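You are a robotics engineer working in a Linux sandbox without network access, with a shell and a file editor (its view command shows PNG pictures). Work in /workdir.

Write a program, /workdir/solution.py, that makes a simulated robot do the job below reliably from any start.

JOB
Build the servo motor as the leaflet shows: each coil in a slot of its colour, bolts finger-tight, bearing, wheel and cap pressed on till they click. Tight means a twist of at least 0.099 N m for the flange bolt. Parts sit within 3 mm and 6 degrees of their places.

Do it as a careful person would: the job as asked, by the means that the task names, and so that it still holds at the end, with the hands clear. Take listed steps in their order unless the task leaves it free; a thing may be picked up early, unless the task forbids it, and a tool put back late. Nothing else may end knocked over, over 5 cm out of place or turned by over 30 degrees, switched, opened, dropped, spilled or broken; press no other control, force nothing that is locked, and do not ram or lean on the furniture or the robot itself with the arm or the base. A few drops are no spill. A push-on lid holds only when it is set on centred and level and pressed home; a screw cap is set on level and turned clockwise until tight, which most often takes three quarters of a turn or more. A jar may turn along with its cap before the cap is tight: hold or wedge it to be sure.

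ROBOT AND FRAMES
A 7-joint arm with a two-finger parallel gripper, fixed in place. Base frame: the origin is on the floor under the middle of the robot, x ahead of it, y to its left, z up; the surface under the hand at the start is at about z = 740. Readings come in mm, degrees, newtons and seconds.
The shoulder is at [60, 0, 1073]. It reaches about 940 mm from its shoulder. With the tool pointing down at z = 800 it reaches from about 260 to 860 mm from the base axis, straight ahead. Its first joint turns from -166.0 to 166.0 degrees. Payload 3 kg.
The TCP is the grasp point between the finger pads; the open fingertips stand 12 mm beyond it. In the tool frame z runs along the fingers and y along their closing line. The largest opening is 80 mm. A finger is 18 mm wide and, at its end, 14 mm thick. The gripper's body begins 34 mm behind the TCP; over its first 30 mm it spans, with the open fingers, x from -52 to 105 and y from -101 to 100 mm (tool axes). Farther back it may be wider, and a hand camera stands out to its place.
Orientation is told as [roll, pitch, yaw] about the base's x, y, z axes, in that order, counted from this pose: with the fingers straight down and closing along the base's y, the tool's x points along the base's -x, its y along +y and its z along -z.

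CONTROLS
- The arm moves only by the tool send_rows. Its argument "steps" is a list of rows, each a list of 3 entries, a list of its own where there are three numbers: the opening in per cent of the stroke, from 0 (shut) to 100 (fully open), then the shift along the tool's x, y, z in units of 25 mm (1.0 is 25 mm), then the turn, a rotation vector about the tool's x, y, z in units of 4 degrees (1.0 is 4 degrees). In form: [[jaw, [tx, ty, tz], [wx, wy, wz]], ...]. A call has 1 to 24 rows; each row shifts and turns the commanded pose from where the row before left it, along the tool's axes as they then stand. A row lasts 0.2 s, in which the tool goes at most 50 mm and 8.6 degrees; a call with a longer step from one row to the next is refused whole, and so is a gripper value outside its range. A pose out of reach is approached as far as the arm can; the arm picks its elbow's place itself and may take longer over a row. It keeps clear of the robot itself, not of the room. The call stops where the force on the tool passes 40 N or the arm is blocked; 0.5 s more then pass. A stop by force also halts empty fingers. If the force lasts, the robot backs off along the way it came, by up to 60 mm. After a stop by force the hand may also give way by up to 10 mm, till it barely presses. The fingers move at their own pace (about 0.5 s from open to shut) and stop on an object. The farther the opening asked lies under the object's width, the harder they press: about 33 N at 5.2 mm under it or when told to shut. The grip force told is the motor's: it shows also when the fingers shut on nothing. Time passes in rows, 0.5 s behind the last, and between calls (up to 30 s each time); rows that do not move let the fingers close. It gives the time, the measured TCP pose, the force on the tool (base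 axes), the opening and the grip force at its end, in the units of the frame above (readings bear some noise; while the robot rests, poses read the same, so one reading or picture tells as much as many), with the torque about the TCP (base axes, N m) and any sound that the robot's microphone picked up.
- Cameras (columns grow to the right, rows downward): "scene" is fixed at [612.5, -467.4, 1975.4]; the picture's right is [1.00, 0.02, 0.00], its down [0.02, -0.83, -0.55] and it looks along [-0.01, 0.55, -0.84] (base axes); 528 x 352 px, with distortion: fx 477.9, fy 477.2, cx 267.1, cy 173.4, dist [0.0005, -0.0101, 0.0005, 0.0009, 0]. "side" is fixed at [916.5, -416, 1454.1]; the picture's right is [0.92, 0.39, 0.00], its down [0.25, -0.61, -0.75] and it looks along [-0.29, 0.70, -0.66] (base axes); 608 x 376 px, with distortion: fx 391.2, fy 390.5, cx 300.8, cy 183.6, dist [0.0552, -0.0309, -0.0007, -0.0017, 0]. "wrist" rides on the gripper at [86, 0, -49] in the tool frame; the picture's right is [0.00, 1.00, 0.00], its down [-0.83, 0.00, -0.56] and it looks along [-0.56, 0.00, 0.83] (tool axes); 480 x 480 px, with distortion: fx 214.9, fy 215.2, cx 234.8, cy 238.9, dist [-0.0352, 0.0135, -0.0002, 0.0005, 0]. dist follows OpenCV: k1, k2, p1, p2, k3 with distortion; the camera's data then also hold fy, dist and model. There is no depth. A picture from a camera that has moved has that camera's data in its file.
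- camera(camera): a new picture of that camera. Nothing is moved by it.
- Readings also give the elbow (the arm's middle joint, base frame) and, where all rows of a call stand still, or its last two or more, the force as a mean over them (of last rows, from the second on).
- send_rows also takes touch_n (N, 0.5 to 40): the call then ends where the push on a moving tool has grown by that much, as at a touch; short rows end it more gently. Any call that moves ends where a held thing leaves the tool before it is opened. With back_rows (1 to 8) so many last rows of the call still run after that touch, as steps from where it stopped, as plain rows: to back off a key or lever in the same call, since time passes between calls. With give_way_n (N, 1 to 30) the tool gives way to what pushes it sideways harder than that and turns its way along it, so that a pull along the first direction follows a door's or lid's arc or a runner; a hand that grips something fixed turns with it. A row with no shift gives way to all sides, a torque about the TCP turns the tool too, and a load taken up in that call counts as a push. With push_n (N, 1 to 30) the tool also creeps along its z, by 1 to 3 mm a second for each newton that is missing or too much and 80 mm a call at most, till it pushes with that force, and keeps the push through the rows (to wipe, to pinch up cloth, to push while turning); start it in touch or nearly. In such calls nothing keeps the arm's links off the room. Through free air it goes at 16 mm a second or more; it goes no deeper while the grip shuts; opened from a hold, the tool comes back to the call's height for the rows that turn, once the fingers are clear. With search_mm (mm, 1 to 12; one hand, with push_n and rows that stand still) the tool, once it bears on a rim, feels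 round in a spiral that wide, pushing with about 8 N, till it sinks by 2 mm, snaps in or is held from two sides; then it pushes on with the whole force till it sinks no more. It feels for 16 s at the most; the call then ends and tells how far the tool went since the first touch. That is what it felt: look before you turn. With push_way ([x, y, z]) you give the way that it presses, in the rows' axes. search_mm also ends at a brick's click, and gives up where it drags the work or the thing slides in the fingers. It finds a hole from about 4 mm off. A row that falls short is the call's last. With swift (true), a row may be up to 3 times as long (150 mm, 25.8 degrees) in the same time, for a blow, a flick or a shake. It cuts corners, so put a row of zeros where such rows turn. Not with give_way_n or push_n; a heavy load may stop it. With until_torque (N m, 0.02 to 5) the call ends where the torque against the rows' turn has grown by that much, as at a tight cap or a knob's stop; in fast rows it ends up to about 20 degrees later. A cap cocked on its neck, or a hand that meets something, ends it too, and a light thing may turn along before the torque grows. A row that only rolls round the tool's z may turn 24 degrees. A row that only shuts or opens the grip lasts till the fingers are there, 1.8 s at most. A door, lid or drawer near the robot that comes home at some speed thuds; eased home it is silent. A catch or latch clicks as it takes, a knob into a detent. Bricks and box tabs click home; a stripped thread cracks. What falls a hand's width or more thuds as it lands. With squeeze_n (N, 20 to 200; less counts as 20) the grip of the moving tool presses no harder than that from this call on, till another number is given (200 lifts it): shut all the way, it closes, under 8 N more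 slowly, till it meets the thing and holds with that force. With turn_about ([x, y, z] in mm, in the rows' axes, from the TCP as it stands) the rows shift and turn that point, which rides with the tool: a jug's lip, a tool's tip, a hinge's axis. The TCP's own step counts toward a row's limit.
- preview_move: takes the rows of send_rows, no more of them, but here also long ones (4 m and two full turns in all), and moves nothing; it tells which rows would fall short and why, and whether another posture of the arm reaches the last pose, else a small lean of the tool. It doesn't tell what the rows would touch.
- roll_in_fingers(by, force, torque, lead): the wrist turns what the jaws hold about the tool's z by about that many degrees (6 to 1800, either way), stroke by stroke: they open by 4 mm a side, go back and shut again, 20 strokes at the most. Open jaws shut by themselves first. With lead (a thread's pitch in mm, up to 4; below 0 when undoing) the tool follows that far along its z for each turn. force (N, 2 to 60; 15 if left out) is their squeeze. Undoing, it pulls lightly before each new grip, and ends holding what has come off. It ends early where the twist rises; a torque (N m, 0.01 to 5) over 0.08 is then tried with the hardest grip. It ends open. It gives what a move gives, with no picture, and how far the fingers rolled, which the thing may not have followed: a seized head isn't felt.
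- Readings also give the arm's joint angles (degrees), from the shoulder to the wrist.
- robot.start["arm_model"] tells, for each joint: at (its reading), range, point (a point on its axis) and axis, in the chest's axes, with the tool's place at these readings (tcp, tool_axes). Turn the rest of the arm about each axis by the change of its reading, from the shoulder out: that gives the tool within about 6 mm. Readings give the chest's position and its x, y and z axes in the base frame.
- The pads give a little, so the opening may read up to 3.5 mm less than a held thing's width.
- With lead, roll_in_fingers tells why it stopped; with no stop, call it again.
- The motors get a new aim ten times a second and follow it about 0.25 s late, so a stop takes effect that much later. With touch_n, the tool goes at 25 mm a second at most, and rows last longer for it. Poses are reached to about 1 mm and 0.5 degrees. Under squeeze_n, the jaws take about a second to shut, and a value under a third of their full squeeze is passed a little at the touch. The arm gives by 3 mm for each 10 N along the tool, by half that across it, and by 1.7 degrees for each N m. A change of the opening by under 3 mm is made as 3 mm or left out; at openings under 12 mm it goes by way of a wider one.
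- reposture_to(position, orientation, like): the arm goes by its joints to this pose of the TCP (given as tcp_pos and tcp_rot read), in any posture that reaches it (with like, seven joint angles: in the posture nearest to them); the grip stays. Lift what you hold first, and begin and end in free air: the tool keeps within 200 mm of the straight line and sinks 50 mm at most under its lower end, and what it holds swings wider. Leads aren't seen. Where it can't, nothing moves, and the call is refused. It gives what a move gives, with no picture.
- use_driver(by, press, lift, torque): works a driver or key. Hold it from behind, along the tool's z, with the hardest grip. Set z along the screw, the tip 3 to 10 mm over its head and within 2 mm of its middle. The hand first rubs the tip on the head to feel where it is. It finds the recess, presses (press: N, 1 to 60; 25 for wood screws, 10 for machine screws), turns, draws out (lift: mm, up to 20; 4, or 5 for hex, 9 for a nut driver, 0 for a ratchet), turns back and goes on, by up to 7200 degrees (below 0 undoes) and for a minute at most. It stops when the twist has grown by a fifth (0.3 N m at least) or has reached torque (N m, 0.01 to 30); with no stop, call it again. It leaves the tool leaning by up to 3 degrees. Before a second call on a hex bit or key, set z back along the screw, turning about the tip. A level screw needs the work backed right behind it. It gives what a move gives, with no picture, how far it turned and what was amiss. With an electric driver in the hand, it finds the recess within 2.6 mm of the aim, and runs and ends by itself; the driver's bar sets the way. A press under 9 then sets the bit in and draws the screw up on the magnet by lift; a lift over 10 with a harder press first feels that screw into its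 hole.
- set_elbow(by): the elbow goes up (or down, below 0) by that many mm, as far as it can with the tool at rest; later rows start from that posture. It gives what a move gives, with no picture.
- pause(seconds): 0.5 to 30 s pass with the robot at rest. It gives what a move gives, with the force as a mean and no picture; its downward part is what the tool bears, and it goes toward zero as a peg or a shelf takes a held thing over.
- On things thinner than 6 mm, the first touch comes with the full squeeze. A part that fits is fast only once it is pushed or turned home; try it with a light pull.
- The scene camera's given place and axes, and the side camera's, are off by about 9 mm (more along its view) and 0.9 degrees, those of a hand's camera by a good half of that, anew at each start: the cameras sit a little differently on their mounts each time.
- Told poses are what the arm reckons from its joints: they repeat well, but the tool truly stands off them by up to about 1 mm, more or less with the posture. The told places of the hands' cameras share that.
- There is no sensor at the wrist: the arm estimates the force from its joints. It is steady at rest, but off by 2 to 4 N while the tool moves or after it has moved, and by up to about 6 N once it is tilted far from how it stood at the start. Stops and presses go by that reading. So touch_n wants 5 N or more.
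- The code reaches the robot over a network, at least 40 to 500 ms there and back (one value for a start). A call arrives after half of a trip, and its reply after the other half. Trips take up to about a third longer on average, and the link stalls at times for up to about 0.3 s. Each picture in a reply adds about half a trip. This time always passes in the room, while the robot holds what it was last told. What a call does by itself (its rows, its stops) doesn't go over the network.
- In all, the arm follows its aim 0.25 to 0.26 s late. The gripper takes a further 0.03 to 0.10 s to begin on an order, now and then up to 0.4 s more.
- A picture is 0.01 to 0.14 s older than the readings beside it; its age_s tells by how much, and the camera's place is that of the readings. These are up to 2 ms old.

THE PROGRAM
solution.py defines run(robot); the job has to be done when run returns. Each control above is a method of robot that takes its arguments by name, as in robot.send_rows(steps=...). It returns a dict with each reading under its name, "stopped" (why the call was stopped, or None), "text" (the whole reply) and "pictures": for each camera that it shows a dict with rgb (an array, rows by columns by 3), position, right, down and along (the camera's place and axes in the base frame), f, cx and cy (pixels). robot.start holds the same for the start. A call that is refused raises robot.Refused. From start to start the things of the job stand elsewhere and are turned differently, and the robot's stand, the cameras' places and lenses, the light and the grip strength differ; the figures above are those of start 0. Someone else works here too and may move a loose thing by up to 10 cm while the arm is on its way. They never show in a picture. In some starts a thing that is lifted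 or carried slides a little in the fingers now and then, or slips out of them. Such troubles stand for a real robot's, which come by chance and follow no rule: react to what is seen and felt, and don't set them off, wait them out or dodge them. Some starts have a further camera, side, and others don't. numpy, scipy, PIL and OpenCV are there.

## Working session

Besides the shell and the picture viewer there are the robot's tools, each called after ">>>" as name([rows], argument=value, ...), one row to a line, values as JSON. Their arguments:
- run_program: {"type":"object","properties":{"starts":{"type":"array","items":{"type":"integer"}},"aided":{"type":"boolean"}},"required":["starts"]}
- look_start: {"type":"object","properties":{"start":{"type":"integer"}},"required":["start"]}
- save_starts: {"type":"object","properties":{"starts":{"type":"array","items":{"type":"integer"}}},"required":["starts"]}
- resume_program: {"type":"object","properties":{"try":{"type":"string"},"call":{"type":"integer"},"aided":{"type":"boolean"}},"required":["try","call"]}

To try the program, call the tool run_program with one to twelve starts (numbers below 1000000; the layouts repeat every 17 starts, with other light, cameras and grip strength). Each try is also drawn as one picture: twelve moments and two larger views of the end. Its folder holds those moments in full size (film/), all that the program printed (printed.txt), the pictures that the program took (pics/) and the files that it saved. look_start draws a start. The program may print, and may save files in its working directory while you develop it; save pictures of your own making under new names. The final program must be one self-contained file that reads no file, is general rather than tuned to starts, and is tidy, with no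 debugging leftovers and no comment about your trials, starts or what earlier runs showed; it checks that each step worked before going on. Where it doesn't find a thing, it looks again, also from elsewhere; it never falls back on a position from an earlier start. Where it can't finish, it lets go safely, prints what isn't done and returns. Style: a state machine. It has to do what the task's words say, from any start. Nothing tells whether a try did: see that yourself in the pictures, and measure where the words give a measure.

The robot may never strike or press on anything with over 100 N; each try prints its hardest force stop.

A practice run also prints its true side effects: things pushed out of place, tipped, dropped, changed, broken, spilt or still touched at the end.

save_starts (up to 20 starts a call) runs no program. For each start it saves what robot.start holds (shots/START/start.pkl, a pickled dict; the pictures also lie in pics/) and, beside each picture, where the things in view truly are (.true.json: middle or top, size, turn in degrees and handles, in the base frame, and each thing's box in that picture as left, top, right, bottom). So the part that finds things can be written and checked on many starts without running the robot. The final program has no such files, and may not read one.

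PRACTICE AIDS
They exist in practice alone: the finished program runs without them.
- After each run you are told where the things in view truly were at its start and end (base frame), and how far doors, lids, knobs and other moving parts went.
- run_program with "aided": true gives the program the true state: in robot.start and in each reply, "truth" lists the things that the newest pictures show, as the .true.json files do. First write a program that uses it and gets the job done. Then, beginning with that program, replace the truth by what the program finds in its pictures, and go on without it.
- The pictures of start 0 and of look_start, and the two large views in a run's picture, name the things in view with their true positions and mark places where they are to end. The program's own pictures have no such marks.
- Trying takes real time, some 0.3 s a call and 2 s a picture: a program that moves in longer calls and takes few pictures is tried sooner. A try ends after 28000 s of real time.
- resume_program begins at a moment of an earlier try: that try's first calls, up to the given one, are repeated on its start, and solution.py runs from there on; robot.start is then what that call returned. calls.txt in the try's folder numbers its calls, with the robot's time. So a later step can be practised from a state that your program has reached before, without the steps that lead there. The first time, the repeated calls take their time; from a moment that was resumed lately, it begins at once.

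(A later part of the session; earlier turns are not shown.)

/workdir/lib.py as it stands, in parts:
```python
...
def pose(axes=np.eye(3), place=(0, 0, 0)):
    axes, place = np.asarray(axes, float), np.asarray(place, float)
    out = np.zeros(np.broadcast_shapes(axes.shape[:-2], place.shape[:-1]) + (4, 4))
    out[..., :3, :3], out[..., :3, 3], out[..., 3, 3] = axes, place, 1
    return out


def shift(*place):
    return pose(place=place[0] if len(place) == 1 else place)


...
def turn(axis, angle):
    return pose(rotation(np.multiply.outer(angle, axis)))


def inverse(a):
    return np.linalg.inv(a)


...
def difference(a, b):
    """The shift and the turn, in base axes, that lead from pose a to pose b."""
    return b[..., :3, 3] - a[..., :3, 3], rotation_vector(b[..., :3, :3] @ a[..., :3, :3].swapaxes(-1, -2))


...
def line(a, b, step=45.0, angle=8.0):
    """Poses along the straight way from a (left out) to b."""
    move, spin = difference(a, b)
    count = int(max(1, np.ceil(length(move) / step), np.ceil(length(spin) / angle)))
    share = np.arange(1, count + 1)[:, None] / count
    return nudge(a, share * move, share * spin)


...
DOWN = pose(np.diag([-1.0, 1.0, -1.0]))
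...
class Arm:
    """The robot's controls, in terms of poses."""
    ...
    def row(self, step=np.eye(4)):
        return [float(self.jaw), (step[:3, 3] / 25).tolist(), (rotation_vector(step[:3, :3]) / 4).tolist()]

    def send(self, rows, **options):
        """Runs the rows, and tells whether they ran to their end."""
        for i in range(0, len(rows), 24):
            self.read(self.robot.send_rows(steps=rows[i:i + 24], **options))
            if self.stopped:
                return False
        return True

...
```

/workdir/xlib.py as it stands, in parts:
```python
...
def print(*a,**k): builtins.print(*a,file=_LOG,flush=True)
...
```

```bash
cd /workdir; sed -n '1,22p;72,84p;100,135p;186,317p' /tmp/l16.txt | cut -c1-125
```

```text
SURVEY [0]
STUDY [1]
   rear housing[789. 278. 766.]t0s0.63 cap[580. 216. 757.]t0s0.56 busbar ring[450. 334. 747.]t0s0.78 rotor[599. 421. 811.]t0s
INSPECT [3] red coil [179.8 361.  750.2] yaw-67.6 tilt90.1 s0.64
   confirm red coil [-0.1  0.1  1.3] tilt90 0.71
   plan home=False w21 grip10.0 pick22.6/49 open43 place2.5/40 [660. 104. 740.]
   confirm red coil [-0.1  0.2 -0.1] tilt90 0.69
GRASP [6] red coil [179.6 361.4 751.5] yaw-67.6 tilt90.2 s0.69
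   inhand [ 1.9  0.1 -0.6] [0.3 0.9 0.7] s0.61 [175.3 368.3 810.4] tilt84.4
   inhand [0.3 0.1 0.2] [ 0.   0.8 -0.3] s0.62 [660.4  -9.2 802.8] tilt0.9
   goal [660.  -8. 740.] sight [0. 0. 0.]
INSERT [8] red coil [660.4  -9.2 802.8] yaw120.2 tilt0.9 s0.69
INSPECT [11] red coil [137.2 407.7 770.4] yaw-93.0 tilt0.1 s0.57
   confirm red coil [-0.5  0.6  0.1] tilt0 0.8
   plan home=True w21 grip0.0 pick1.0/0 open37 place2.3/0 [385.4 497.3 792. ]
   confirm red coil [ 0.  -0.2  0.1] tilt0 0.73
GRASP [14] red coil [136.7 408.2 770.5] yaw-91.7 tilt0.1 s0.73
   inhand [-0.6 -0.1  0.4] [-0.2  1.4  1.2] s0.74 [137.5 407.8 830.2] tilt1.6
   inhand [ 0.4 -0.  -0.4] [ 0.4 -0.3  0.3] s0.72 [422.8 442.2 908.9] tilt0.7
   goal [422.9 443.9 792. ] sight [ 0.1 -0.4  0. ]
INSERT [16] red coil [422.8 442.2 908.9] yaw-25.3 tilt0.7 s0.73
   checked (array([422. , 444.2, 823.3]), 1.7) tilt0.0 yaw-24.9 s0.41
   checked (array([379.1, 422.9, 822.6]), 1.7) tilt0.0 yaw-104.9 s0.72
INSPECT [65] blue coil [331.7 558.5 770.4] yaw141.6 tilt0.0 s0.57
   confirm blue coil [ 0.3 -0.1 -0. ] tilt0 0.72
   plan home=False w21 grip0.4 pick14.7/16 open49 place0.6/10 [660.  -8. 740.]
   confirm blue coil [-0.2  0.1  0.1] tilt0 0.7
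GRASP [68] blue coil [331.8 558.5 770.5] yaw141.5 tilt0.1 s0.70
   inhand [-1.8  0.   1.1] [-1.2  0.1  1.9] s0.33 [337.7 556.2 829.7] tilt11.0
   inhand [-0.4 -0.1  0.5] [-0.2  1.1  0.3] s0.30 [659.1 102.8 803.8] tilt0.8
   goal [660. 104. 740.] sight [0. 0. 0.]
INSERT [70] blue coil [659.1 102.8 803.8] yaw89.5 tilt0.8 s0.70
INSPECT [73] blue coil [660.  104.1 769.5] yaw89.6 tilt0.2 s0.70
   confirm blue coil [1.  6.2 0.9] tilt0 0.66
   plan home=True w21 grip0.0 pick0.5/0 open37 place2.4/0 [404.7 425.6 792. ]
INSERT [87] blue coil [403.8 422.9 900.8] yaw-65.7 tilt2.5 s0.55
   checked (array([404.9, 425.7, 822.3]), 1.0) tilt0.0 yaw-64.9 s0.60
INSPECT [91] blue coil [165.6 804.3 750.5] yaw-172.7 tilt89.9 s0.55
   confirm blue coil [ 0.4 -0.5  0.7] tilt90 0.64
   plan home=False w21 grip10.0 pick6.7/21 open41 place1.3/26 [-51.5 682.7 757.8]
   confirm blue coil [ 0.   0.1 -0.4] tilt90 0.64
GRASP [94] blue coil [166.  803.8 750.8] yaw-172.5 tilt90.4 s0.64
   inhand [-1.5  0.1 -0.4] [-2.6  1.2  0.4] s0.57 [167.6 804.7 808.6] tilt92.6
   inhand [-0.   0.2 -0.1] [-0.1 -0.3 -0.2] s0.55 [-12.6 776.5 791.6] tilt89.8
   goal [ 10.  754.9 757.8] sight [0. 0. 0.]
INSERT [96] blue coil [-12.6 776.5 791.6] yaw-134.0 tilt89.8 s0.64
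INSPECT [99] blue coil [-13.5 776.2 757.9] yaw-133.5 tilt90.0 s0.64
   confirm blue coil [ 2.6  0.1 -6.6] tilt89 0.6
   plan home=False w21 grip10.0 pick4.2/23 open39 place1.3/26 [-51.5 682.7 757.8]
   confirm blue coil [-0.3 -0.4  0.2] tilt90 0.7
GRASP [102] blue coil [-11.2 775.9 751.5] yaw-137.2 tilt90.1 s0.70
   inhand [-1.   0.4  0.1] [-2.1 -1.4 -0.2] s0.60 [-10.7 777.4 810.3] tilt89.2
   inhand [ 0.7  0.1 -0.8] [-0.5  1.  -0. ] s0.62 [-11.8 774.4 792.8] tilt90.8
   goal [ 10.  754.9 757.8] sight [0. 0. 0.]
INSERT [104] blue coil [-11.8 774.4 792.8] yaw-133.5 tilt90.8 s0.70
INSPECT [107] blue coil [-12.  775.3 758. ] yaw-133.9 tilt89.8 s0.70
   confirm blue coil [ 4.4 -3.5 -7. ] tilt90 0.56
   plan home=False w21 grip10.0 pick10.2/30 open41 place4.6/60 [596.  72. 740.]
   confirm blue coil [-3.8  3.6  0.1] tilt91 0.67
   plan home=False w21 grip10.0 pick6.0/23 open33 place1.3/26 [-51.5 682.7 757.8]
GRASP [112] blue coil [-11.5 775.5 751.2] yaw-135.1 tilt90.6 s0.66
   inhand [-0.3  0.2 -0.1] [-0.  -0.5 -0.4] s0.67 [-10.1 776.5 810. ] tilt90.8
   inhand [-0.1  0.1 -0.1] [ 0.1 -0.2 -0.1] s0.66 [-12.3 775.7 792.3] tilt89.9
   goal [ 10.  754.9 757.8] sight [0. 0. 0.]
INSERT [114] blue coil [-12.3 775.7 792.3] yaw-133.5 tilt89.9 s0.66
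INSPECT [117] blue coil [-11.7 776.6 758.2] yaw-133.6 tilt89.9 s0.66
   confirm blue coil [ 0.9  2.3 -7.6] tilt90 0.41
   plan home=False w21 grip10.0 pick1.8/22 open37 place1.3/26 [-51.5 682.7 757.8]
   confirm blue coil [0.2 0.2 0.6] tilt91 0.69
   plan home=False w21 grip10.0 pick6.5/20 open41 place1.3/26 [-51.5 682.7 757.8]
GRASP [122] blue coil [-10.6 779.1 751.1] yaw-133.3 tilt90.5 s0.68
   goal [ 17.6 768.7 757.8] sight [0. 0. 0.]
INSERT [170] blue coil [-12.8 776.1 791.9] yaw-103.9 tilt90.0 s0.66
SKIP
INSPECT [174] busbar ring [450.3 334.2 747. ] yaw46.2 tilt0.1 s0.78
   confirm busbar ring [-0.6  0.8 -0.4] tilt0 0.76
   plan home=True w13.5 grip0.4 pick0.7/10 open30 place1.4/10 [388.7 459.8 848. ]
   confirm busbar ring [ 0.3 -0.7  0.3] tilt0 0.76
GRASP [177] busbar ring [450.  334.2 746.9] yaw51.7 tilt0.0 s0.76
   inhand [-0.9  0.2  1. ] [ 0.2 -1.1  0. ] s0.71 [449.4 335.  805.4] tilt1.2
   inhand [ 0.1 -0.   0.1] [ 0. -0.  0.] s0.67 [389.2 459.5 886.1] tilt0.2
   goal [388.7 459.8 848. ] sight [0.2 0.  0. ]
INSERT [179] busbar ring [389.2 459.5 886.1] yaw149.8 tilt0.2 s0.76
   checked (array([389.6, 460.4, 854.7]), 0.6) tilt0.0 yaw150.3 s0.83
INSPECT [183] rotor [598.5 421.3 810.5] yaw45.8 tilt0.0 s0.59
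   confirm rotor [ 0.1 -0.3 -0.1] tilt0 0.61
   plan home=True w12 grip0.0 pick0.6/0 open28 place1.5/0 [388.7 459.8 756. ]
   confirm rotor [-0.3  0.   0.1] tilt0 0.61
GRASP [186] rotor [598.3 421.  810.5] yaw39.8 tilt0.1 s0.61
   inhand [-0.2  0.   0.2] [-0.  -0.3 -0. ] s0.65 [598.7 421.5 870.4] tilt0.5
   inhand [-0.   0.   0.3] [-0.1 -0.2 -0. ] s0.65 [388.4 460.3 957.2] tilt0.3
   goal [388.7 459.8 756. ] sight [0.1 0.1 0. ]
INSERT [188] rotor [388.4 460.3 957.2] yaw-179.9 tilt0.3 s0.61
   checked (array([388.5, 459.7, 826.8]), 0.3) tilt0.3 yaw-179.2 s0.70
INSPECT [192] bearing [379.4 236.8 744.9] yaw43.5 tilt0.0 s0.60
   confirm bearing [ 0.3  0.3 -2.8] tilt3 0.84
INSPECT [195] bearing [379.7 237.1 742.1] yaw42.1 tilt2.7 s0.84
   confirm bearing [ 0.5 -0.3 -0. ] tilt3 0.85
INSPECT [197] bolt [302.1 234.1 745.3] yaw-148.1 tilt85.4 s0.48
   confirm bolt [ 0.  -0.2  0.9] tilt85 0.42
   plan home=False w8 grip1.8 pick4.5/22 open24 place1.1/22 [581.8  47.4 744. ]
   confirm bolt [-0.2 -0.3 -0. ] tilt85 0.41
GRASP [200] bolt [301.9 233.6 746.2] yaw-147.0 tilt85.5 s0.41
   inhand [ 0.4 -0.1 -0.1] [ 0.2  1.4 -0.3] s0.68 [301.6 233.4 806.8] tilt86.9
   inhand [ 0.7  0.1 -0.3] [-0.   0.3  0.1] s0.52 [595.6  72.3 779.9] tilt85.6
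   goal [567.6  72.  744. ] sight [0. 0. 0.]
INSERT [202] bolt [595.6  72.3 779.9] yaw179.6 tilt85.6 s0.41
INSPECT [205] bearing [380.3 236.8 742.1] yaw37.9 tilt3.0 s0.85
   confirm bearing [-0.2 -0.2 -0.1] tilt3 0.84
INSPECT [208] bearing [380.1 236.6 742. ] yaw36.9 tilt3.0 s0.84
   confirm bearing [-0.   0.1  0.2] tilt3 0.84
INSPECT [211] bearing [380.  236.7 742.1] yaw32.1 tilt2.9 s0.84
   confirm bearing [ 0.3 -0.3 -0.3] tilt3 0.85
INSPECT [214] bearing [380.3 236.4 741.8] yaw26.7 tilt3.0 s0.85
   confirm bearing [-0.2  0.3  0.4] tilt3 0.85
INSPECT [217] bearing [380.1 236.7 742.2] yaw22.0 tilt3.3 s0.85
   confirm bearing [-0.1  0.   0.1] tilt3 0.85
INSPECT [220] bearing [380.  236.7 742.3] yaw19.8 tilt3.2 s0.85
   confirm bearing [ 0.2 -0.3 -0.3] tilt3 0.85
INSPECT [223] bearing [380.2 236.4 741.9] yaw14.9 tilt3.2 s0.85
   confirm bearing [-0.1  0.4  0.1] tilt3 0.85
SKIP
INSPECT [227] rear housing [788.6 277.9 766. ] yaw112.7 tilt0.2 s0.63
   confirm rear housing [ 0.5 -0.4 -0. ] tilt0 0.59
   plan home=True w44 grip0.4 pick0.9/10 open60 place1.0/10 [388.7 459.8 831.5]
   confirm rear housing [ 0.  -0.   0.1] tilt0 0.63
GRASP [230] rear housing [789.2 277.5 766.1] yaw112.8 tilt0.1 s0.63
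  TROUBLE ['    ~~~~~~~~~~~~~~~^^', '  File "solution.py", line 1513, in watch_load']
RECOVER [231] rear housing [789.8 277.2 826.4] yaw112.9 tilt0.2 s0.63
SEARCH [232]
   confirm cap [-1.2 -1.4  0.2] tilt0 0.54
   cap[579. 215. 757.]t0s0.54 blue coil[-12. 776. 758.]t90s0.66 bearing[380. 237. 742.]t3s0.85 wheel[612. 278. 745.]t0s0.73 b
INSPECT [234] rear housing [790.7 277.9 766.1] yaw21.9 tilt0.1 s0.60
   confirm rear housing [ 0.1 -0.1 -0.1] tilt0 0.65
   plan home=True w44 grip0.4 pick1.0/10 open60 place1.0/10 [388.7 459.8 831.5]
   confirm rear housing [-0.3  0.4  0.2] tilt0 0.65
GRASP [237] rear housing [790.5 278.2 766.2] yaw21.9 tilt0.1 s0.65
   inhand [ 0.1 -0.1 -0.6] [-0.1 -0.2  0. ] s0.55 [790.6 278.  826.3] tilt0.3
   inhand [-0.  -0.1  0. ] [-0.1  0.1 -0.1] s0.54 [388.  460.4 949. ] tilt0.3
   goal [388.7 459.8 831.5] sight [0. 0. 0.]
INSERT [239] rear housing [388.  460.4 949. ] yaw135.2 tilt0.3 s0.65
   checked (array([388.9, 460.2, 858.4]), 0.5) tilt0.5 yaw135.1 s0.69
INSPECT [243] bolt [ 92.4 462.5 745.1] yaw93.0 tilt85.4 s0.46
   confirm bolt [-1.6  0.1  1.1] tilt85 0.39
   plan home=True w8 grip1.8 pick3.4/22 open24 place6.4/63 [454.4 460.3 852. ]
   confirm bolt [-0.  0.  0.] tilt85 0.39
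GRASP [246] bolt [ 90.8 462.6 746.3] yaw89.3 tilt85.4 s0.39
   inhand [ 0.2  0.  -0.1] [0.1 0.6 0.1] s0.82 [ 90.6 461.9 806.7] tilt84.8
   inhand [-0.6 -0.1  0.9] [-0.1  1.3 -0.3] s0.89 [323.8 458.4 922. ] tilt1.0
   goal [323.  460.2 852. ] sight [-0.1 -0.2  0. ]
INSERT [248] bolt [323.8 458.4 922. ] yaw164.7 tilt1.0 s0.39
   checked (array([322.5, 459.7, 858.6]), 0.6) tilt0.0 yaw165.1 s0.71
INSPECT [252] bolt [596.2  71.7 746.4] yaw-177.9 tilt85.4 s0.41
   confirm bolt [ 0.6  0.3 -0.2] tilt85 0.38
   plan home=True w8 grip0.0 pick2.5/38 open24 place5.0/47 [454.4 460.3 852. ]
   confirm bolt [-0.2 -0.2  0. ] tilt85 0.41
GRASP [255] bolt [596.6  71.7 746.2] yaw179.0 tilt85.4 s0.41
   inhand [-0.3 -0.1  0.2] [ 0.5  0.8 -0.5] s0.63 [596.4  71.6 805.5] tilt86.3
   inhand [ 0.5  0.  -0.4] [-0.1  2.6  0.2] s0.46 [453.7 460.1 923.6] tilt2.6
   goal [454.4 460.3 852. ] sight [-0.1 -0.2  0. ]
INSERT [257] bolt [453.7 460.1 923.6] yaw-30.2 tilt2.6 s0.41
   checked (array([454.9, 460.1, 859.2]), 0.3) tilt0.0 yaw-29.7 s0.67
INSPECT [261] bolt [507.8 429.4 745.4] yaw-155.9 tilt85.4 s0.51
   confirm bolt [-0.4  0.4  0.8] tilt85 0.37
   plan home=False w57 grip16.8 pick12.9/20 open80 place1.0/20 [631.6 104.  744. ]
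   confirm bolt [ 0.2  0.  -0. ] tilt85 0.46
GRASP [264] bolt [507.6 429.8 746.2] yaw-155.3 tilt85.4 s0.46
SEARCH [265]
   cap[580. 216. 757.]t3s0.71 blue coil[-12. 776. 758.]t90s0.66 bearing[380. 237. 745.]t0s0.57 wheel[611. 279. 745.]t0s0.72 b
INSPECT [267] bolt [485.9 421.1 747.1] yaw-138.2 tilt85.4 s0.58
   confirm bolt [ 0.5  0.1 -0.7] tilt85 0.48
INSPECT [270] bolt [507.  542.3 746.2] yaw171.5 tilt85.4 s0.41
   confirm bolt [ 0.1  0.5 -0. ] tilt85 0.42
   plan home=True w8 grip0.4 pick4.0/30 open24 place5.6/55 [388.8 394.5 852. ]
   confirm bolt [-0.2 -0.1 -0.1] tilt85 0.42
GRASP [273] bolt [506.9 542.7 746.1] yaw172.5 tilt85.4 s0.42
   inhand [ 0.4 -0.   0.3] [-0.  1.  0.] s0.60 [506.3 543.3 805.7] tilt86.3
   inhand [-0.1  0.1  0.2] [ 0.1  0.1 -0.2] s0.60 [388.7 393.7 923.4] tilt0.3
   goal [388.8 394.5 852. ] sight [0.1 0.1 0. ]
INSERT [275] bolt [388.7 393.7 923.4] yaw-45.0 tilt0.3 s0.42
   checked (array([388.8, 394.2, 859.2]), 1.1) tilt0.0 yaw-44.8 s0.65
INSPECT [279] bolt [486.4 421.1 746.3] yaw-141.8 tilt85.4 s0.48
   confirm bolt [-0.4  0.1 -0.1] tilt85 0.45
INSPECT [282] bolt [486.  421.3 746.2] yaw-139.8 tilt85.4 s0.45
   confirm bolt [-0.5  0.4  0. ] tilt85 0.5
INSPECT [285] bolt [485.5 421.7 746.3] yaw-140.2 tilt85.4 s0.50
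   confirm bolt [ 2.1 -3.4  4.6] tilt76 0.58
   plan home=True w8 grip4.0 pick19.4/29 open19 place4.4/47 [388.7 525.9 848. ]
   confirm bolt [-0.1  0.6 -0.5] tilt105 0.5
INSPECT [290] bolt [487.6 418.8 750.4] yaw-125.1 tilt105.3 s0.50
   confirm bolt [-1.3  2.2 -4.2] tilt85 0.5
INSPECT [293] bolt [486.3 421.  746.2] yaw-142.9 tilt85.4 s0.50
   confirm bolt [ 0.  -0.7 -0. ] tilt85 0.5
INSPECT [296] bolt [486.3 420.3 746.2] yaw-144.1 tilt85.5 s0.50
   confirm bolt [-0.1  0.9  0. ] tilt85 0.45
INSPECT [299] bolt [486.2 421.2 746.3] yaw-139.5 tilt85.4 s0.45
   confirm bolt [-0.2 -0.3  0.1] tilt85 0.47
INSPECT [302] bolt [486.  420.9 746.3] yaw-141.8 tilt85.4 s0.47
   confirm bolt [-0.8  1.  -0. ] tilt85 0.53
INSPECT [305] bolt [485.2 421.9 746.3] yaw-138.4 tilt85.4 s0.53
   confirm bolt [ 0.6 -0.3  0. ] tilt85 0.5
FINISH [308]
END t 1419.4 mem 666 cpu 427.650194269
```

```bash
cd /workdir
cat src/i_world.py
```

```text
# ---------------------------------------------------------------------------------------------------------- the bench

def directions(count):
    """Directions spread evenly over all ways."""
    level = spread(-1, 1, 2 / count)
    return heading(137.508 * np.arange(len(level))) * np.sqrt(1 - level ** 2)[:, None] + level[:, None] * Z


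def frozen(rows):
    return tuple(tuple(float(v) for v in row) for row in unit(np.array(rows, float)))


STANDING = frozen([Z])
ANYHOW = frozen(directions(110))
LEANING = frozen([(np.sin(a), 0, np.cos(a)) for a in np.radians(np.arange(15, 166, 15))])
RESTS = {HOUSING: [STANDING], TRAY: [STANDING], RACK: [STANDING], POST: [STANDING], STAND: [STANDING],
         LEAFLET: [frozen([Y])], REAR: [STANDING], RING: [STANDING, LEANING[:3]], BEARING: [STANDING, LEANING[:6]],
         WHEEL: [STANDING, LEANING[:6]], CAP: [frozen([Z, X]), LEANING[:5]],
         ROTOR: [frozen([Z, X, (1, 0, 0.41), (1, 0, -0.36)])],
         BOLT: [frozen([(1, 0, 0.08), -Z]), frozen([(1, 0, -0.3), (1, 0, 0.4)])],
         **{coil: [frozen([Z, X, -X, (-0.29, 1, 0), (-0.29, -1, 0)]), ANYHOW] for coil in COILS.values()}}
"""For each model, which of its directions may point up: first as it rests by itself, then as it may lean."""
FIXTURES = {HOUSING: 1, LEAFLET: 1, TRAY: 1, RACK: 1, STAND: 1, POST: 4}
AROUND_BOLT = np.concatenate([grid([0], [-13, 13], spread(0, 44, 8)), grid([0], [-17, 17], [52]), grid([0], [0], [-9, 68])])
PLAUSIBLE = 0.25
RANGE, REACH = 1080.0, 980.0


def overlap(thing, others):
    """The share of a thing that lies within any of the others or under the bench's top."""
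    points = carry(thing.pose, thing.model.points - 1.5 * thing.model.normals)
    return np.any([other.distance(points, 1.0) < 0 for other in others] + [points[:, 2] < TABLE - 3], 0).mean()


class Bench:
    """What stands where."""

    def __init__(self, base):
        self.base, self.fixed, self.loose, self.fitted = base, [], [], []
        self.outline, self.bare, self.mistakes = None, None, []

    def the(self, model):
        return next((thing for thing in self.things() if thing.model is model), None)

    def things(self, *but):
        return [thing for thing in self.fixed + self.fitted + self.loose if thing not in but]

    def margin(self, points):
        """How far points are inside the bench's edge."""
        return -self.outline.distance(points * [1, 1, 0])

    @staticmethod
    def ground(places, things):
        """The places, set on top of whichever of the things stands there."""
        eye = places.mean(0) + 1e5 * Z
        rays, out = unit(places * [1, 1, 0] + TABLE * Z - eye), places * [1, 1, 0] + TABLE * Z
        for thing in things:
            out[:, 2] = np.maximum(out[:, 2], eye[2] + rays[:, 2] * thing.cast(eye, rays))
        return out

    def trace_outline(self, views):
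        stack = Stack(views, [], shift(self.base), (2 * RANGE, 2 * RANGE))
        patches, _ = ndimage.label(ndimage.binary_opening(stack.level(0)[..., MAT] > 128, np.ones((5, 5))))
        patch = patches == 1 + np.bincount(patches.ravel())[1:].argmax()
        self.bare = stack.places((ndimage.distance_transform_edt(patch) * CELL > 40)
                                 & (np.indices(patch.shape) % 8 == 0).all(0))
        mat = stack.places(patch)
        mat = mat[length(mat - self.base) < RANGE, :2].astype(np.float32)
        self.outline = Prism(cv2.approxPolyDP(cv2.convexHull(mat), 4, True)[:, 0], -1e4, 1e4, MAT)

    def stack(self, views, around=None):
        if around is not None:
            return Stack(views, self.things(), shift(*around[:2], TABLE), (440, 440))
        middle, sides, angle = cv2.minAreaRect(self.outline.corners[:, :2].astype(np.float32))
        return Stack(views, self.things(), shift(*middle, TABLE) @ turn(Z, angle), np.add(sides, 80))

    def supports(self, *but):
        return self.things(self.the(LEAFLET), *but)

    def seeds(self, stack, model):
        """Places on the bench over which the model's middle might be."""
        loose = np.max([stack.level(k)[..., LOOSE] for k in (1, 4) + (27,) * (model is ROTOR)], 0) > 110
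        colour = next((c for c in COLOUR_NAMES if c in model.colours), None)
        if colour is not None:
            loose = np.max([stack.level(k)[..., colour] for k in (2, 6, 11, 15, 18)], 0) > 100
        within = 24 if colour is not None else 30 if model is RING else 6
        places = stack.places(cv2.distanceTransform(np.uint8(~loose), cv2.DIST_L2, 3) * CELL < within)
        places = places[::2 if model.radius > 100 else 1]
        places = places[self.margin(places) > (-150 if model is LEAFLET else 0)]
        places = places[length(places - self.base) < (RANGE + 150 if model is LEAFLET else REACH)]
        places = places[gaps(places, [thing for thing in self.fixed if thing.model is LEAFLET], 9.0) > 3]
        places = self.ground(places, self.supports()) if len(places) else places
        return places[places[:, 2] < TABLE + 16]

    def is_borne(self, thing):
        """Whether a thing has something under it."""
        points = carry(thing.pose, thing.model.shell[::3])
        return (points - self.ground(points, self.supports(thing)))[:, 2].min() < 5

    def candidates(self, stack, views, model, count):
        """Poses of the model that the stack suggests, on the mat or on something, fitted to the views and rated."""
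        seeds, others, out = self.seeds(stack, model), self.things(), []
        raised = seeds[:, 2] > TABLE + 1
        for (tier, ups), some in itertools.product(enumerate(RESTS[model]), (seeds[~raised], seeds[raised])):
            found = stack.search(model, ups, some[::3 if ups is ANYHOW else 1]) if len(some) else []
            for thing in itertools.islice((thing for thing in found if overlap(thing, others) < 0.3), count):
                seen = best_views(thing, views, others)
                doubt = (3, 3, 2, 10, 10, 10) if tier else (3, 3, 1, 0.01, 0.01, 10)
                grope(thing, seen[:4], others, doubt)
                fit(thing, seen, others, doubt)
                thing.score = (rate(thing, seen, others) or 0) * (0.93 if tier else 1)
                if model is BOLT and thing.score > 0.6 * PLAUSIBLE:
                    thing.score += 0.15 * stack.share(MAT, carry(levelled(thing), AROUND_BOLT)) ** 2
                    thing.score -= 0.7 * max(rate(Thing(model, thing.pose @ shift(along * Z)), seen, others) or 0
                                             for along in (-60, 60))
                thing.score -= 0.1 * sum(model is other.model and length(thing.middle - other.middle) < 15
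                                         for other in self.mistakes)
                out += [thing] * int(model in FIXTURES or self.is_borne(thing))
        return sorted(out, key=lambda thing: -thing.score)

    def find(self, stack, views, model, wanted):
        """Adds up to so many things of a model to the bench, and tells how many."""
        found = 0
        for thing in self.candidates(stack, views, model, 4 + 2 * wanted):
            if found < wanted and thing.score > 0.9 * PLAUSIBLE and overlap(thing, self.things()) < 0.12:
                found += 1
                (self.fixed if model in FIXTURES else self.loose).append(thing)
                if model not in FIXTURES and model is not BOLT:
                    self.confirm(thing, best_views(thing, views, self.things(thing)))
        return found

    def find_fixtures(self, views):
        """Begins afresh, with the things that stay where they are."""
        self.fixed, self.loose = [], []
        self.trace_outline(views)
        stack = self.stack(views)
        for model, count in FIXTURES.items():
            self.find(stack, views, model, count)

    def rested(self, thing):
        """The pose in which a thing rests by itself, if it is nearly in such a one."""
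        at, ground = levelled(thing), self.ground(thing.middle[None], self.supports(*self.loose))[0, 2]
        for up in np.array(RESTS[thing.model][0]):
            lean = upright(at[:3, :3] @ up)
            level = shift(thing.middle) @ lean @ shift(-thing.middle) @ at
            drop = carry(level, thing.model.shell)[:, 2].min() - ground
            if angle_between(lean[:3, 2], Z) < 6 and abs(drop) < 4.5:
                return shift(-drop * Z) @ level
        return None

    def confirm(self, thing, views):
        """Fits a loose thing to new views, freely and at rest, and tells how well they bear it out."""
        others, model = self.things(thing), thing.model

        def trial(start, doubt, worth):
            out = Thing(model, start)
            grope(out, views, others, doubt)
            fit(out, views, others, doubt)
            out.score = rate(out, views, others)
            return worth * (out.score or 0), out

        starts = [thing.pose]
        if thing.tilt > 8 and model not in (RING, BEARING, WHEEL):
            starts += [thing.pose @ shift(model.middle) @ turn(axis, 180) @ shift(-model.middle)
                       for axis in ([X, Y, Z] if model.period else [X])]
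        trials = [trial(start, (3, 3, 3, 7, 7, 8), 0.96 if i else 1.0) for i, start in enumerate(starts)]
        rests = [self.rested(thing), self.rested(max(trials, key=lambda pair: pair[0])[1])]
        trials += [trial(rest, (3, 3, 0.1, 0.1, 0.1, 8), 1.15) for rest in rests if rest is not None]
        best = max(trials, key=lambda pair: pair[0])[1]
        if self.rested(best) is None or (best.score or 0) < 1.5 * PLAUSIBLE:
            trials += [trial(start @ shift(model.middle) @ turn(way, 14) @ shift(-model.middle), (4, 4, 4, 9, 9, 12), 0.95)
                       for start in starts for way in (X, Y, -X, -Y)]
            best = max(trials, key=lambda pair: pair[0])[1]
        if (best.score or 0) > 0.8 * PLAUSIBLE:
            thing.pose, thing.score = best.pose, best.score
        return best.score

    def take_stock(self, views, wanted, around=None):
        """Strikes the loose things that the views do not bear out, and looks in them for all that are missing."""
        for thing in list(self.loose):
            close = [view for view in best_views(thing, views, self.things(thing), 4)
                     if length(view.eye - thing.middle) < 420]
            if len(close) > 1 and (self.confirm(thing, close) or 1) < 0.7 * PLAUSIBLE:
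                self.loose.remove(thing)
        for group in ([REAR, CAP, RING, ROTOR, *COILS.values()], [BEARING, WHEEL, BOLT]):
            found = True
            while found:
                missing = wanted - Counter(thing.model for thing in self.loose)
                models = [model for model in group if missing[model]]
                stack = self.stack(views, around) if models else None
                found = sum(self.find(stack, views, model, missing[model]) for model in models)

    def free_spots(self, thing, count=3):
        """Places of bare mat with room all round, within easy reach and not far from a thing."""
        room = self.margin(self.bare)
        for other in self.things(thing):
            for level in (2, 30):
                room = np.minimum(room, other.distance(self.bare + level * Z, 150.0))
        worth = (np.minimum(room, 110) - 0.15 * abs(length(self.bare - self.base) - 540)
                 - 0.04 * length(self.bare - thing.middle))
        spots = []
        for _ in range(count):
            spots.append(self.bare[worth.argmax()])
            worth[length(self.bare - spots[-1]) < 70] = -np.inf
        return np.array(spots)


def read_slots(housing, views, others):
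    """The directions of the nine slots in the housing's axes, and their colours, from the marks on its rim."""
    angles = np.arange(360)
    points = carry(housing.pose, 56 * heading(angles) + 91.3 * Z)
    total, weight = np.zeros((360, 3)), np.full((360, 1), 1e-12)
    for view in views:
        pixels, depth = view.project(points)
        worth = (view.sees(points, [housing, *others]) / depth ** 3)[:, None]
        total, weight = total + worth * sample(view.features()[0], pixels)[:, :3], weight + worth
    marks = ndimage.uniform_filter1d(total / weight, 13, 0, mode='wrap')
    slots = max((angles[phase::40] for phase in range(0, 40, 10)), key=lambda slots: marks[slots].max(1).sum())
    _, shares = linear_sum_assignment(np.repeat(marks[slots], 3, 1), maximize=True)
    return list(zip(slots, shares // 3))
```

```bash
cd /workdir; cat src/g_fit.py src/h_search.py
```

```text
# ------------------------------------------------------------------------------------------------ fitting the models

def visible_contours(thing, view, others):
    points, ways, outs = thing.model.contours(carry(inverse(thing.pose), view.eye[None])[0])
    seen = view.sees(carry(thing.pose, points + 0.3 * outs), [thing, *others])
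    return points[seen], ways[seen]


def visible_faces(thing, view, others):
    """Which of a thing's surface points show in a view, and how many pixels each stands for."""
    model = thing.model
    points, normals = carry(thing.pose, model.points), model.normals @ thing.pose[:3, :3].T
    facing = (unit(view.eye - points) * normals).sum(1)
    seen = np.flatnonzero(facing > 0.1)
    seen = seen[view.sees(points[seen] + 0.2 * normals[seen], [thing, *others])]
    return seen, facing[seen] * (1.4 * model.step * view.lens[0, 0] / view.project(points[seen])[1]) ** 2


def contrast_across(view, pixels, across):
    xx, xy, yy = np.moveaxis(sample(view.features()[1], pixels), -1, 0)
    nx, ny = across[..., 0], across[..., 1]
    return np.sqrt(np.maximum((xx - yy) * (nx * nx - ny * ny) + 4 * xy * nx * ny, 0))


def grope(thing, views, others, doubt, axes=np.eye(3), rounds=5, tries=120):
    """Tries poses at random around a thing's own, ever nearer to the best, for its colours and edges to agree."""
    random, model = np.random.default_rng(0), thing.model
    centre, start, change, width = shift(model.middle), thing.pose, np.zeros(6), np.array(doubt, float)
    for i in range(rounds):
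        if i % 3 == 0:
            probes = []
            for view in views:
                (faces, areas), (edges, ways) = visible_faces(thing, view, others), visible_contours(thing, view, others)
                if len(faces) > 4 and len(edges) > 4:
                    faces, some = random.choice(faces, 60, p=areas / areas.sum()), random.choice(len(edges), 90)
                    ends = view.project(carry(thing.pose, np.stack([edges[some], edges[some] + ways[some]])))[0]
                    probes.append((view, np.r_[model.points[faces], edges[some]], model.colours[faces],
                                   unit(ends[1] - ends[0]) @ [[0, 1], [-1, 0]], np.sqrt(areas.sum())))
            if not probes:
                return
        changes = change + width * random.normal(size=(tries, 6)) * (np.arange(tries) > 0)[:, None]
        poses = nudge(start @ centre, changes[:, :3] @ axes.T, changes[:, 3:] @ axes.T) @ inverse(centre)
        merit = -0.004 * ((changes / doubt) ** 2).sum(1)
        for view, points, colours, across, size in probes:
            pixels = view.project(carry(poses, points))[0]
            column, row = np.clip(pixels[:, :60].round(), 0, np.subtract(view.size, 1)).astype(int).transpose(2, 0, 1)
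            agree = view.features()[0][row, column, colours].mean(1) / 255
            agree += ramp(contrast_across(view, pixels[:, 60:], across), 0.1, 0.8).mean(1)
            merit += agree * size / sum(probe[4] for probe in probes)
        best = np.argsort(merit)[::-1][:tries // 12]
        change = np.average(changes[best], 0, np.arange(len(best), 0, -1) ** 2)
        width = 0.25 * width + 0.7 * changes[best].std(0)
        thing.pose = nudge(start @ centre, axes @ change[:3], axes @ change[3:]) @ inverse(centre)


def nearest_edges(view, points, ways, window):
    """For model edges in the room: their normals in the picture, the way in pixels to a like edge, and its contrast."""
    pixels, depth = view.project(points)
    along = view.project(points + ways)[0] - pixels
    across = unit(along) @ [[0, 1], [-1, 0]]
    step = max(0.5, window / 4)
    offsets = np.arange(-np.ceil(2 * window / step) - 1, np.ceil(2 * window / step) + 2) * step
    contrast = contrast_across(view, pixels[:, None] + offsets[:, None] * across[:, None], across[:, None])
    before, middle, after = contrast[:, :-2], contrast[:, 1:-1], contrast[:, 2:]
    merit = (middle >= before) * (middle > after) * middle / (middle + 0.7) * np.exp(-offsets[1:-1] ** 2 / window ** 2)
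    best = np.arange(len(points)), merit.argmax(1)
    bend = np.maximum(2 * middle[best] - before[best] - after[best], 1e-6)
    found = offsets[1:-1][best[1]] + step * np.clip((after[best] - before[best]) / (2 * bend), -0.5, 0.5)
    extent = np.minimum(length(along) * depth / view.lens[0, 0], 1)
    return across, found, ramp(middle[best], 0.12, 0.7) * (merit[best] > 0), extent


def edge_equations(thing, view, contours, window):
    """How edges move in the picture with a shift and a turn of the thing, how far they should, and their weights."""
    points, ways = carry(thing.pose, contours[0]), contours[1] @ thing.pose[:3, :3].T
    across, found, contrast, extent = nearest_edges(view, points, ways, window)
    local = (points - view.eye) @ view.camera[:3, :3]
    scale = view.lens[0, 0] / local[:, 2:]
    slope = scale * np.c_[across, -(across * local[:, :2]).sum(1) / local[:, 2]] @ view.camera[:3, :3].T
    rows = np.c_[slope, np.radians(np.cross(points - thing.middle, slope))]
    share = np.minimum(thing.model.step * scale[:, 0] * extent / 6, 1)
    return rows, found, share * contrast / (0.4 ** 2 + 0.1 * window ** 2 + found ** 2)


def fit(thing, views, others, doubt, windows=(2, 1.3, 1, 1), axes=np.eye(3), prior=None):
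    """Moves a thing till its edges lie on those in the views, and gives how sure its pose is then.

    'doubt' tells how far it may be from the prior pose: in shifts along the given axes and in turns about them.
    """
    frame = np.kron(np.eye(2), axes)
    firmness = frame @ np.diag(1 / np.square(doubt, dtype=float)) @ frame.T
    prior, centre = thing.pose if prior is None else prior, shift(thing.model.middle)
    for i, window in enumerate(windows):
        if i % 2 == 0:
            contours = [visible_contours(thing, view, others) for view in views]
        normal, right = firmness.copy(), firmness @ np.concatenate(difference(thing.pose @ centre, prior @ centre))
        for view, seen in zip(views, contours):
            if len(seen[0]) > 5:
                rows, found, weights = edge_equations(thing, view, seen, window)
                normal += rows.T @ (weights[:, None] * rows)
                right += rows.T @ (weights * found)
        change = np.linalg.solve(normal, right)
        thing.pose = nudge(thing.pose @ centre, change[:3], change[3:]) @ inverse(centre)
    return np.sqrt(np.diag(frame.T @ inverse(normal) @ frame))


def agreement(thing, view, others):
    """How well a view bears a thing out, in its edges and in its colours, and how many pixels of it show there."""
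    model, axes = thing.model, thing.pose[:3, :3]
    (seen, areas), contours = visible_faces(thing, view, others), visible_contours(thing, view, others)
    if len(seen) < 5 or len(contours[0]) < 5:
        return 0.0, 0.0, 0.0
    pixels, depth = view.project(carry(thing.pose, model.points[seen]))
    colours = sample(view.features()[0], pixels)[np.arange(len(pixels)), model.colours[seen]] / 255
    parts = [(colours * areas)[part].sum() / areas[part].sum()
             for part in (model.colours[seen] == colour for colour in set(model.colours[seen]))
             if areas[part].sum() > 0.08 * areas.sum()]
    _, found, contrast, extent = nearest_edges(view, carry(thing.pose, contours[0]), contours[1] @ axes.T, 1.0)
    edges = np.average(contrast * np.exp(-(found / (0.9 + 40 / depth.mean())) ** 2), weights=extent + 1e-6)
    return edges, np.exp(np.log(np.add(parts, 0.05) / 1.05).mean()), areas.sum()


def rate(thing, views, others):
    """How well the views bear a thing out, from 0 to 1; None where they do not show its place."""
    edges, colours, areas = np.transpose([agreement(thing, view, others) for view in views] or [(0, 0, 0)])
    return np.average(edges * colours, weights=areas) if areas.sum() > 40 else None


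def best_views(thing, views, others, count=6):
    """The views that show most of a thing."""
    points = carry(thing.pose, thing.model.shell[::max(1, len(thing.model.shell) // 40)])
    worth = [view.sees(points, others).mean() ** 2 / length(view.eye - thing.middle) for view in views]
    return [views[i] for i in np.argsort(worth)[::-1][:count] if worth[i] > 0.08 * max(worth)]


# ---------------------------------------------------------------------------------------------------------- searching

CELL, LEVEL, LEVELS, EDGE_WAYS = 2.0, 3.0, 37, 6
CHANNELS = MAT + 1 + EDGE_WAYS


class Stack:
    """The views laid over each other on level planes above the bench.

    What truly lies on a plane shows sharp there. Each cell holds its colours and its edges, by direction.
    """

    def __init__(self, views, things, frame, sides):
        self.frame = frame @ shift(-sides[0] / 2, -sides[1] / 2, 0)
        self.size = int(sides[0] / CELL), int(sides[1] / CELL)
        self.cells = np.zeros((LEVELS, self.size[1], self.size[0], CHANNELS), np.uint8)
        self.filled, self.sources = set(), []
        places = carry(self.frame, grid(spread(0, sides[0], 20), spread(0, sides[1], 20), [0]))
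        for view in views:
            if view.covers(places).any():
                rays = view.rays(grid(np.arange(0, view.size[1], 2), np.arange(0, view.size[0], 2))[:, ::-1] + 0.5)
                reach = np.min([thing.cast(view.eye, rays) for thing in things] + [np.full(len(rays), 1e4)], 0)
                floor, weight = (cv2.resize(values.reshape(view.size[1] // 2, -1).astype(np.float32), view.size,
                                            interpolation=cv2.INTER_NEAREST)
                                 for values in (view.eye[2] + reach * rays[:, 2], np.maximum(-rays[:, 2], 0) ** 4))
                for thing in things:
                    for pixel in view.project(carry(thing.pose, visible_contours(thing, view, things)[0]))[0]:
                        cv2.circle(weight, pixel.round().astype(int), 2, 0, -1)
                weight *= view.clear * (300 / max(view.eye[2] - TABLE, 100)) ** 2
                self.sources.append((view, floor, np.dstack([view.rgb * weight[..., None], weight])))

    def level(self, k):
        if k not in self.filled:
            self.filled.add(k)
            origin, total = self.frame[:3, 3] + k * LEVEL * Z, np.zeros((*self.size[::-1], 4), np.float32)
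            for view, floor, image in self.sources:
                if view.eye[2] > origin[2] + 20:
                    warp = view.lens @ view.camera[:3, :3].T @ np.c_[CELL * self.frame[:3, :2], origin - view.eye]
                    shown = cv2.copyTo(image, (floor < origin[2] + 2.5).view(np.uint8))
                    total += cv2.warpPerspective(shown, warp, self.size, flags=cv2.INTER_LINEAR | cv2.WARP_INVERSE_MAP)
            mean, known = total[..., :3] / (total[..., 3:] + 1e-6), total[..., 3:] > 0.01
            xx, xy, yy = cv2.split(cv2.GaussianBlur(slopes(mean, 0.5), (0, 0), 0.6))
            edges = [np.sqrt(np.maximum((yy - xx) * np.cos(2 * a) - 2 * xy * np.sin(2 * a), 0))
                     for a in np.arange(EDGE_WAYS, dtype=np.float32) * np.pi / EDGE_WAYS]
            inside = cv2.erode(known.view(np.uint8), np.ones((5, 5), np.uint8))[..., None]
            self.cells[k, ..., :MAT + 1] = classify(mean) * known
            self.cells[k, ..., MAT + 1:] = 255 * ramp(np.dstack(edges), 0.1, 0.9) * inside
        return self.cells[k]

    def places(self, mask):
        return carry(self.frame, CELL * np.argwhere(mask)[:, ::-1] @ np.eye(2, 3))

    def share(self, channel, points):
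        """How much of a channel shows at points on the bench."""
        return sample(self.level(0)[..., channel], carry(inverse(self.frame), points)[:, :2] / CELL).mean() / 255

    def offsets(self, points, channels):
        steps = np.round(points / [CELL, CELL, LEVEL]).astype(np.int32)
        return ((steps[..., 2] * self.size[1] + steps[..., 1]) * self.size[0] + steps[..., 0]) * CHANNELS + channels

    def search(self, model, ups, seeds):
        """Yields the likeliest poses of a model that rests on one of the seeds with one of its 'ups' pointing up."""
        poses, points, channels = templates(model, ups)
        seeds = carry(inverse(self.frame), seeds)
        for k in np.unique(np.add.outer(np.unique((points[..., 2] / LEVEL).round()), (0, 1, 2, 3))):
            self.level(int(k))
        offsets, starts, flat = self.offsets(points, channels), self.offsets(seeds, 0), self.cells.reshape(-1)

        def total(ways, spots, columns):
            return sum(flat.take(column[ways] + starts[spots], mode='clip').astype(np.int32) for column in columns)

        def leading(sums, keep):
            return np.argpartition(sums, -keep)[-keep:] if len(sums) > keep else np.arange(len(sums))

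        first = [leading(total(way, slice(None), offsets.T[:12]), 200000 // len(poses)) for way in range(len(poses))]
        ways, spots = np.repeat(np.arange(len(poses)), len(first[0])), np.concatenate(first)
        kept = leading(total(ways, spots, offsets.T[:36]), 20000)
        ways, spots = ways[kept], spots[kept]
        sums, out = total(ways, spots, offsets.T), []
        while len(out) < 100 and sums.any():
            i = sums.argmax()
            out.append(Thing(model, self.frame @ shift(seeds[spots[i]]) @ poses[ways[i]]))
            facing = poses[:, :3, 2 if model.period == 0 else 0:3]
            alike = (facing * facing[ways[i]]).sum(1).min(1) > 0.85
            rivals = sum(length(thing.middle - out[-1].middle) < 0.6 * model.radius for thing in out)
            sums[(length(seeds[spots] - seeds[spots[i]]) < 0.5 * model.radius) & (alike[ways] | (rivals >= 5))] = 0
            yield Thing(model, out[-1].pose)


def upright(up):
    """The least turn that brings a direction to point up."""
    axis = np.cross(up, Z)
    return turn(unit(axis) if length(axis) > 1e-6 else X, angle_between(np.array(up, float), Z))


def resting(model, up):
    """The pose of a model that rests on the ground over the origin with one of its directions pointing up."""
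    lean = upright(np.array(up, float))
    return shift(-(lean[:3, :3] @ model.middle) * [1, 1, 0] - Z * carry(lean, model.shell)[:, 2].min()) @ lean


@functools.lru_cache(maxsize=None)
def templates(model, ups):
    """Resting poses of a model over the origin, with points that show from above and the channel that each wants."""
    random, out = np.random.default_rng(0), []
    for up in ups:
        thing = Thing(model, resting(model, up))
        eye, axes = 2000 * Z, thing.pose[:3, :3]

        def showing(points):
            return (thing.cast(eye, unit(points - eye)) > length(points - eye)) & (points[:, 2] < (LEVELS - 4) * LEVEL)

        edges, ways, outs = model.contours(carry(inverse(thing.pose), eye[None])[0])
        edges, ways, faces = carry(thing.pose, edges), ways @ axes.T, carry(thing.pose, model.points)
        sharp = random.choice(np.flatnonzero(showing(edges + 0.3 * outs @ axes.T) & (abs(ways[:, 2]) < 0.8)), 64)
        plain = random.choice(np.flatnonzero(showing(faces + 0.5 * Z) & (model.normals @ axes[2] > 0.3)), 36)
        beside = np.concatenate([edges[sharp] + side * unit(np.cross(ways[sharp], Z)) for side in (-5, 5)])
        beside = random.choice(beside[np.isinf(thing.cast(eye, unit(beside - eye)))], 24)
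        points, order = np.r_[edges[sharp], faces[plain], beside], random.permutation(124)
        period = model.period if abs(up[2]) == 1 else 360
        for yaw in spread(0, period, min(18, np.degrees(4.5 / model.radius))):
            channels = MAT + 1 + np.round((bearing_of(ways[sharp]) + yaw) / 180 * EDGE_WAYS).astype(int) % EDGE_WAYS
            out.append(((turn(Z, yaw) @ thing.pose)[None], carry(turn(Z, yaw), points)[None, order],
                        np.r_[channels, model.colours[plain], [MAT] * 24][None, order]))
    return joined(out)
```

```bash
cd /workdir; cat build.sh; cat > exp.py <<'E'

def run(robot):
    np.set_printoptions(suppress=True,linewidth=200,precision=2)
    f=open('log.txt','w');arm=Arm(robot);aim=arm.pose
    def go(goal,tag,step=30.0,**o):
        nonlocal aim
        poses=line(aim,goal,step,6.0);steps=inverse(np.concatenate([aim[None],poses[:-1]]))@poses
        arm.send([arm.row(s) for s in steps]+[arm.row()],**o);aim=goal
        m,w=difference(goal,arm.pose);print(tag,m,w,arm.force,arm.stopped or '',file=f,flush=True)
    home=shift(480,330,1000)@turn(Y,10)@DOWN
    go(home,'far')
    for i in range(3): go(aim,'zero')
    for i in range(10): go(shift(0,0,-6 if i%2 else 6)@aim,'v6')
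    for i in range(8): go(shift(0,0,-20 if i%2 else 20)@aim,'v20')
    for i in range(8): go(shift(0,0,-2 if i%2 else 2)@aim,'v2')
    for i in range(8): go(shift(0.4,0,0)@aim,'x.4')
    for i in range(4): go(shift(0,0.1,0)@aim,'y.1')
    for i in range(8): go(shift(0,0,-12 if i%2 else 12)@aim,'creep12',2.5,touch_n=7)
    for i in range(6): go(shift(0,0,-12 if i%2 else 12)@aim,'slow12',0.6)
    for i in range(4):
        go(shift(0,0,40)@aim,'up')
        a=arm.pose;arm.send([arm.row()]*3,push_n=3,push_way=(-arm.pose[2,:3]).tolist());print('push',*difference(a,arm.pose),file=f,flush=True)
        aim=shift(0,0,arm.pose[2,3]-a[2,3])@aim
        go(aim,'zero')
E
cat lib.py exp.py > solution.py
```

```text
cd /workdir; cat src/[a-y]_*.py > lib.py; cat lib.py src/z_dev.py > solution.py; [ -n "$1" ] && echo "$1" >> solution.py; true
```

>>> run_program(starts=[13])

```text
start 13: the program ran to its end; ended at 99 s after 68 calls; force stops 0; side effects: none; picture: runs/013_start13/film.png
truly, at the start (base frame, mm): red coil middle [370.0, 471.0, 771.0], turned 137.0 degrees; yellow coil middle [244.0, 433.0, 774.0], turned 19.0 degrees; blue coil middle [514.0, 512.0, 771.0], turned -84.0 degrees; red coil middle [147.0, 406.0, 771.0], turned -40.0 degrees; yellow coil middle [397.0, 580.0, 771.0], turned 11.0 degrees; blue coil middle [199.0, 352.0, 771.0], turned 73.0 degrees; red coil middle [261.0, 773.0, 771.0], turned 131.0 degrees; yellow coil middle [289.0, 377.0, 771.0], turned 36.0 degrees; blue coil middle [225.0, 525.0, 774.0], turned 109.0 degrees; servo rotor middle [779.0, 369.0, 810.0], turned -31.0 degrees; busbar ring middle [761.0, 254.0, 747.0], turned 38.0 degrees; rear housing middle [670.0, 121.0, 766.0], turned -91.0 degrees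; sealed bearing middle [400.0, 157.0, 745.0], turned -152.0 degrees; flange bolt middle [453.0, 230.0, 746.0], turned 129.0 degrees; flange bolt middle [244.0, 302.0, 746.0], turned -149.0 degrees; flange bolt middle [551.0, 452.0, 751.0], turned 13.0 degrees
truly, at the end (base frame, mm): red coil middle [370.0, 471.0, 771.0], turned 137.0 degrees; yellow coil middle [244.0, 433.0, 774.0], turned 19.0 degrees; blue coil middle [514.0, 512.0, 771.0], turned -84.0 degrees; red coil middle [147.0, 406.0, 771.0], turned -40.0 degrees; yellow coil middle [397.0, 580.0, 771.0], turned 11.0 degrees; blue coil middle [199.0, 352.0, 771.0], turned 73.0 degrees; red coil middle [261.0, 773.0, 771.0], turned 131.0 degrees; yellow coil middle [289.0, 377.0, 771.0], turned 36.0 degrees; blue coil middle [225.0, 525.0, 774.0], turned 109.0 degrees; servo rotor middle [779.0, 369.0, 810.0], turned -31.0 degrees; busbar ring middle [761.0, 254.0, 747.0], turned 38.0 degrees; rear housing middle [670.0, 121.0, 766.0], turned -91.0 degrees; sealed bearing middle [400.0, 157.0, 745.0], turned -152.0 degrees; flange bolt middle [453.0, 230.0, 746.0], turned 129.0 degrees; flange bolt middle [244.0, 302.0, 746.0], turned -149.0 degrees; flange bolt middle [551.0, 452.0, 751.0], turned 13.0 degrees
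```

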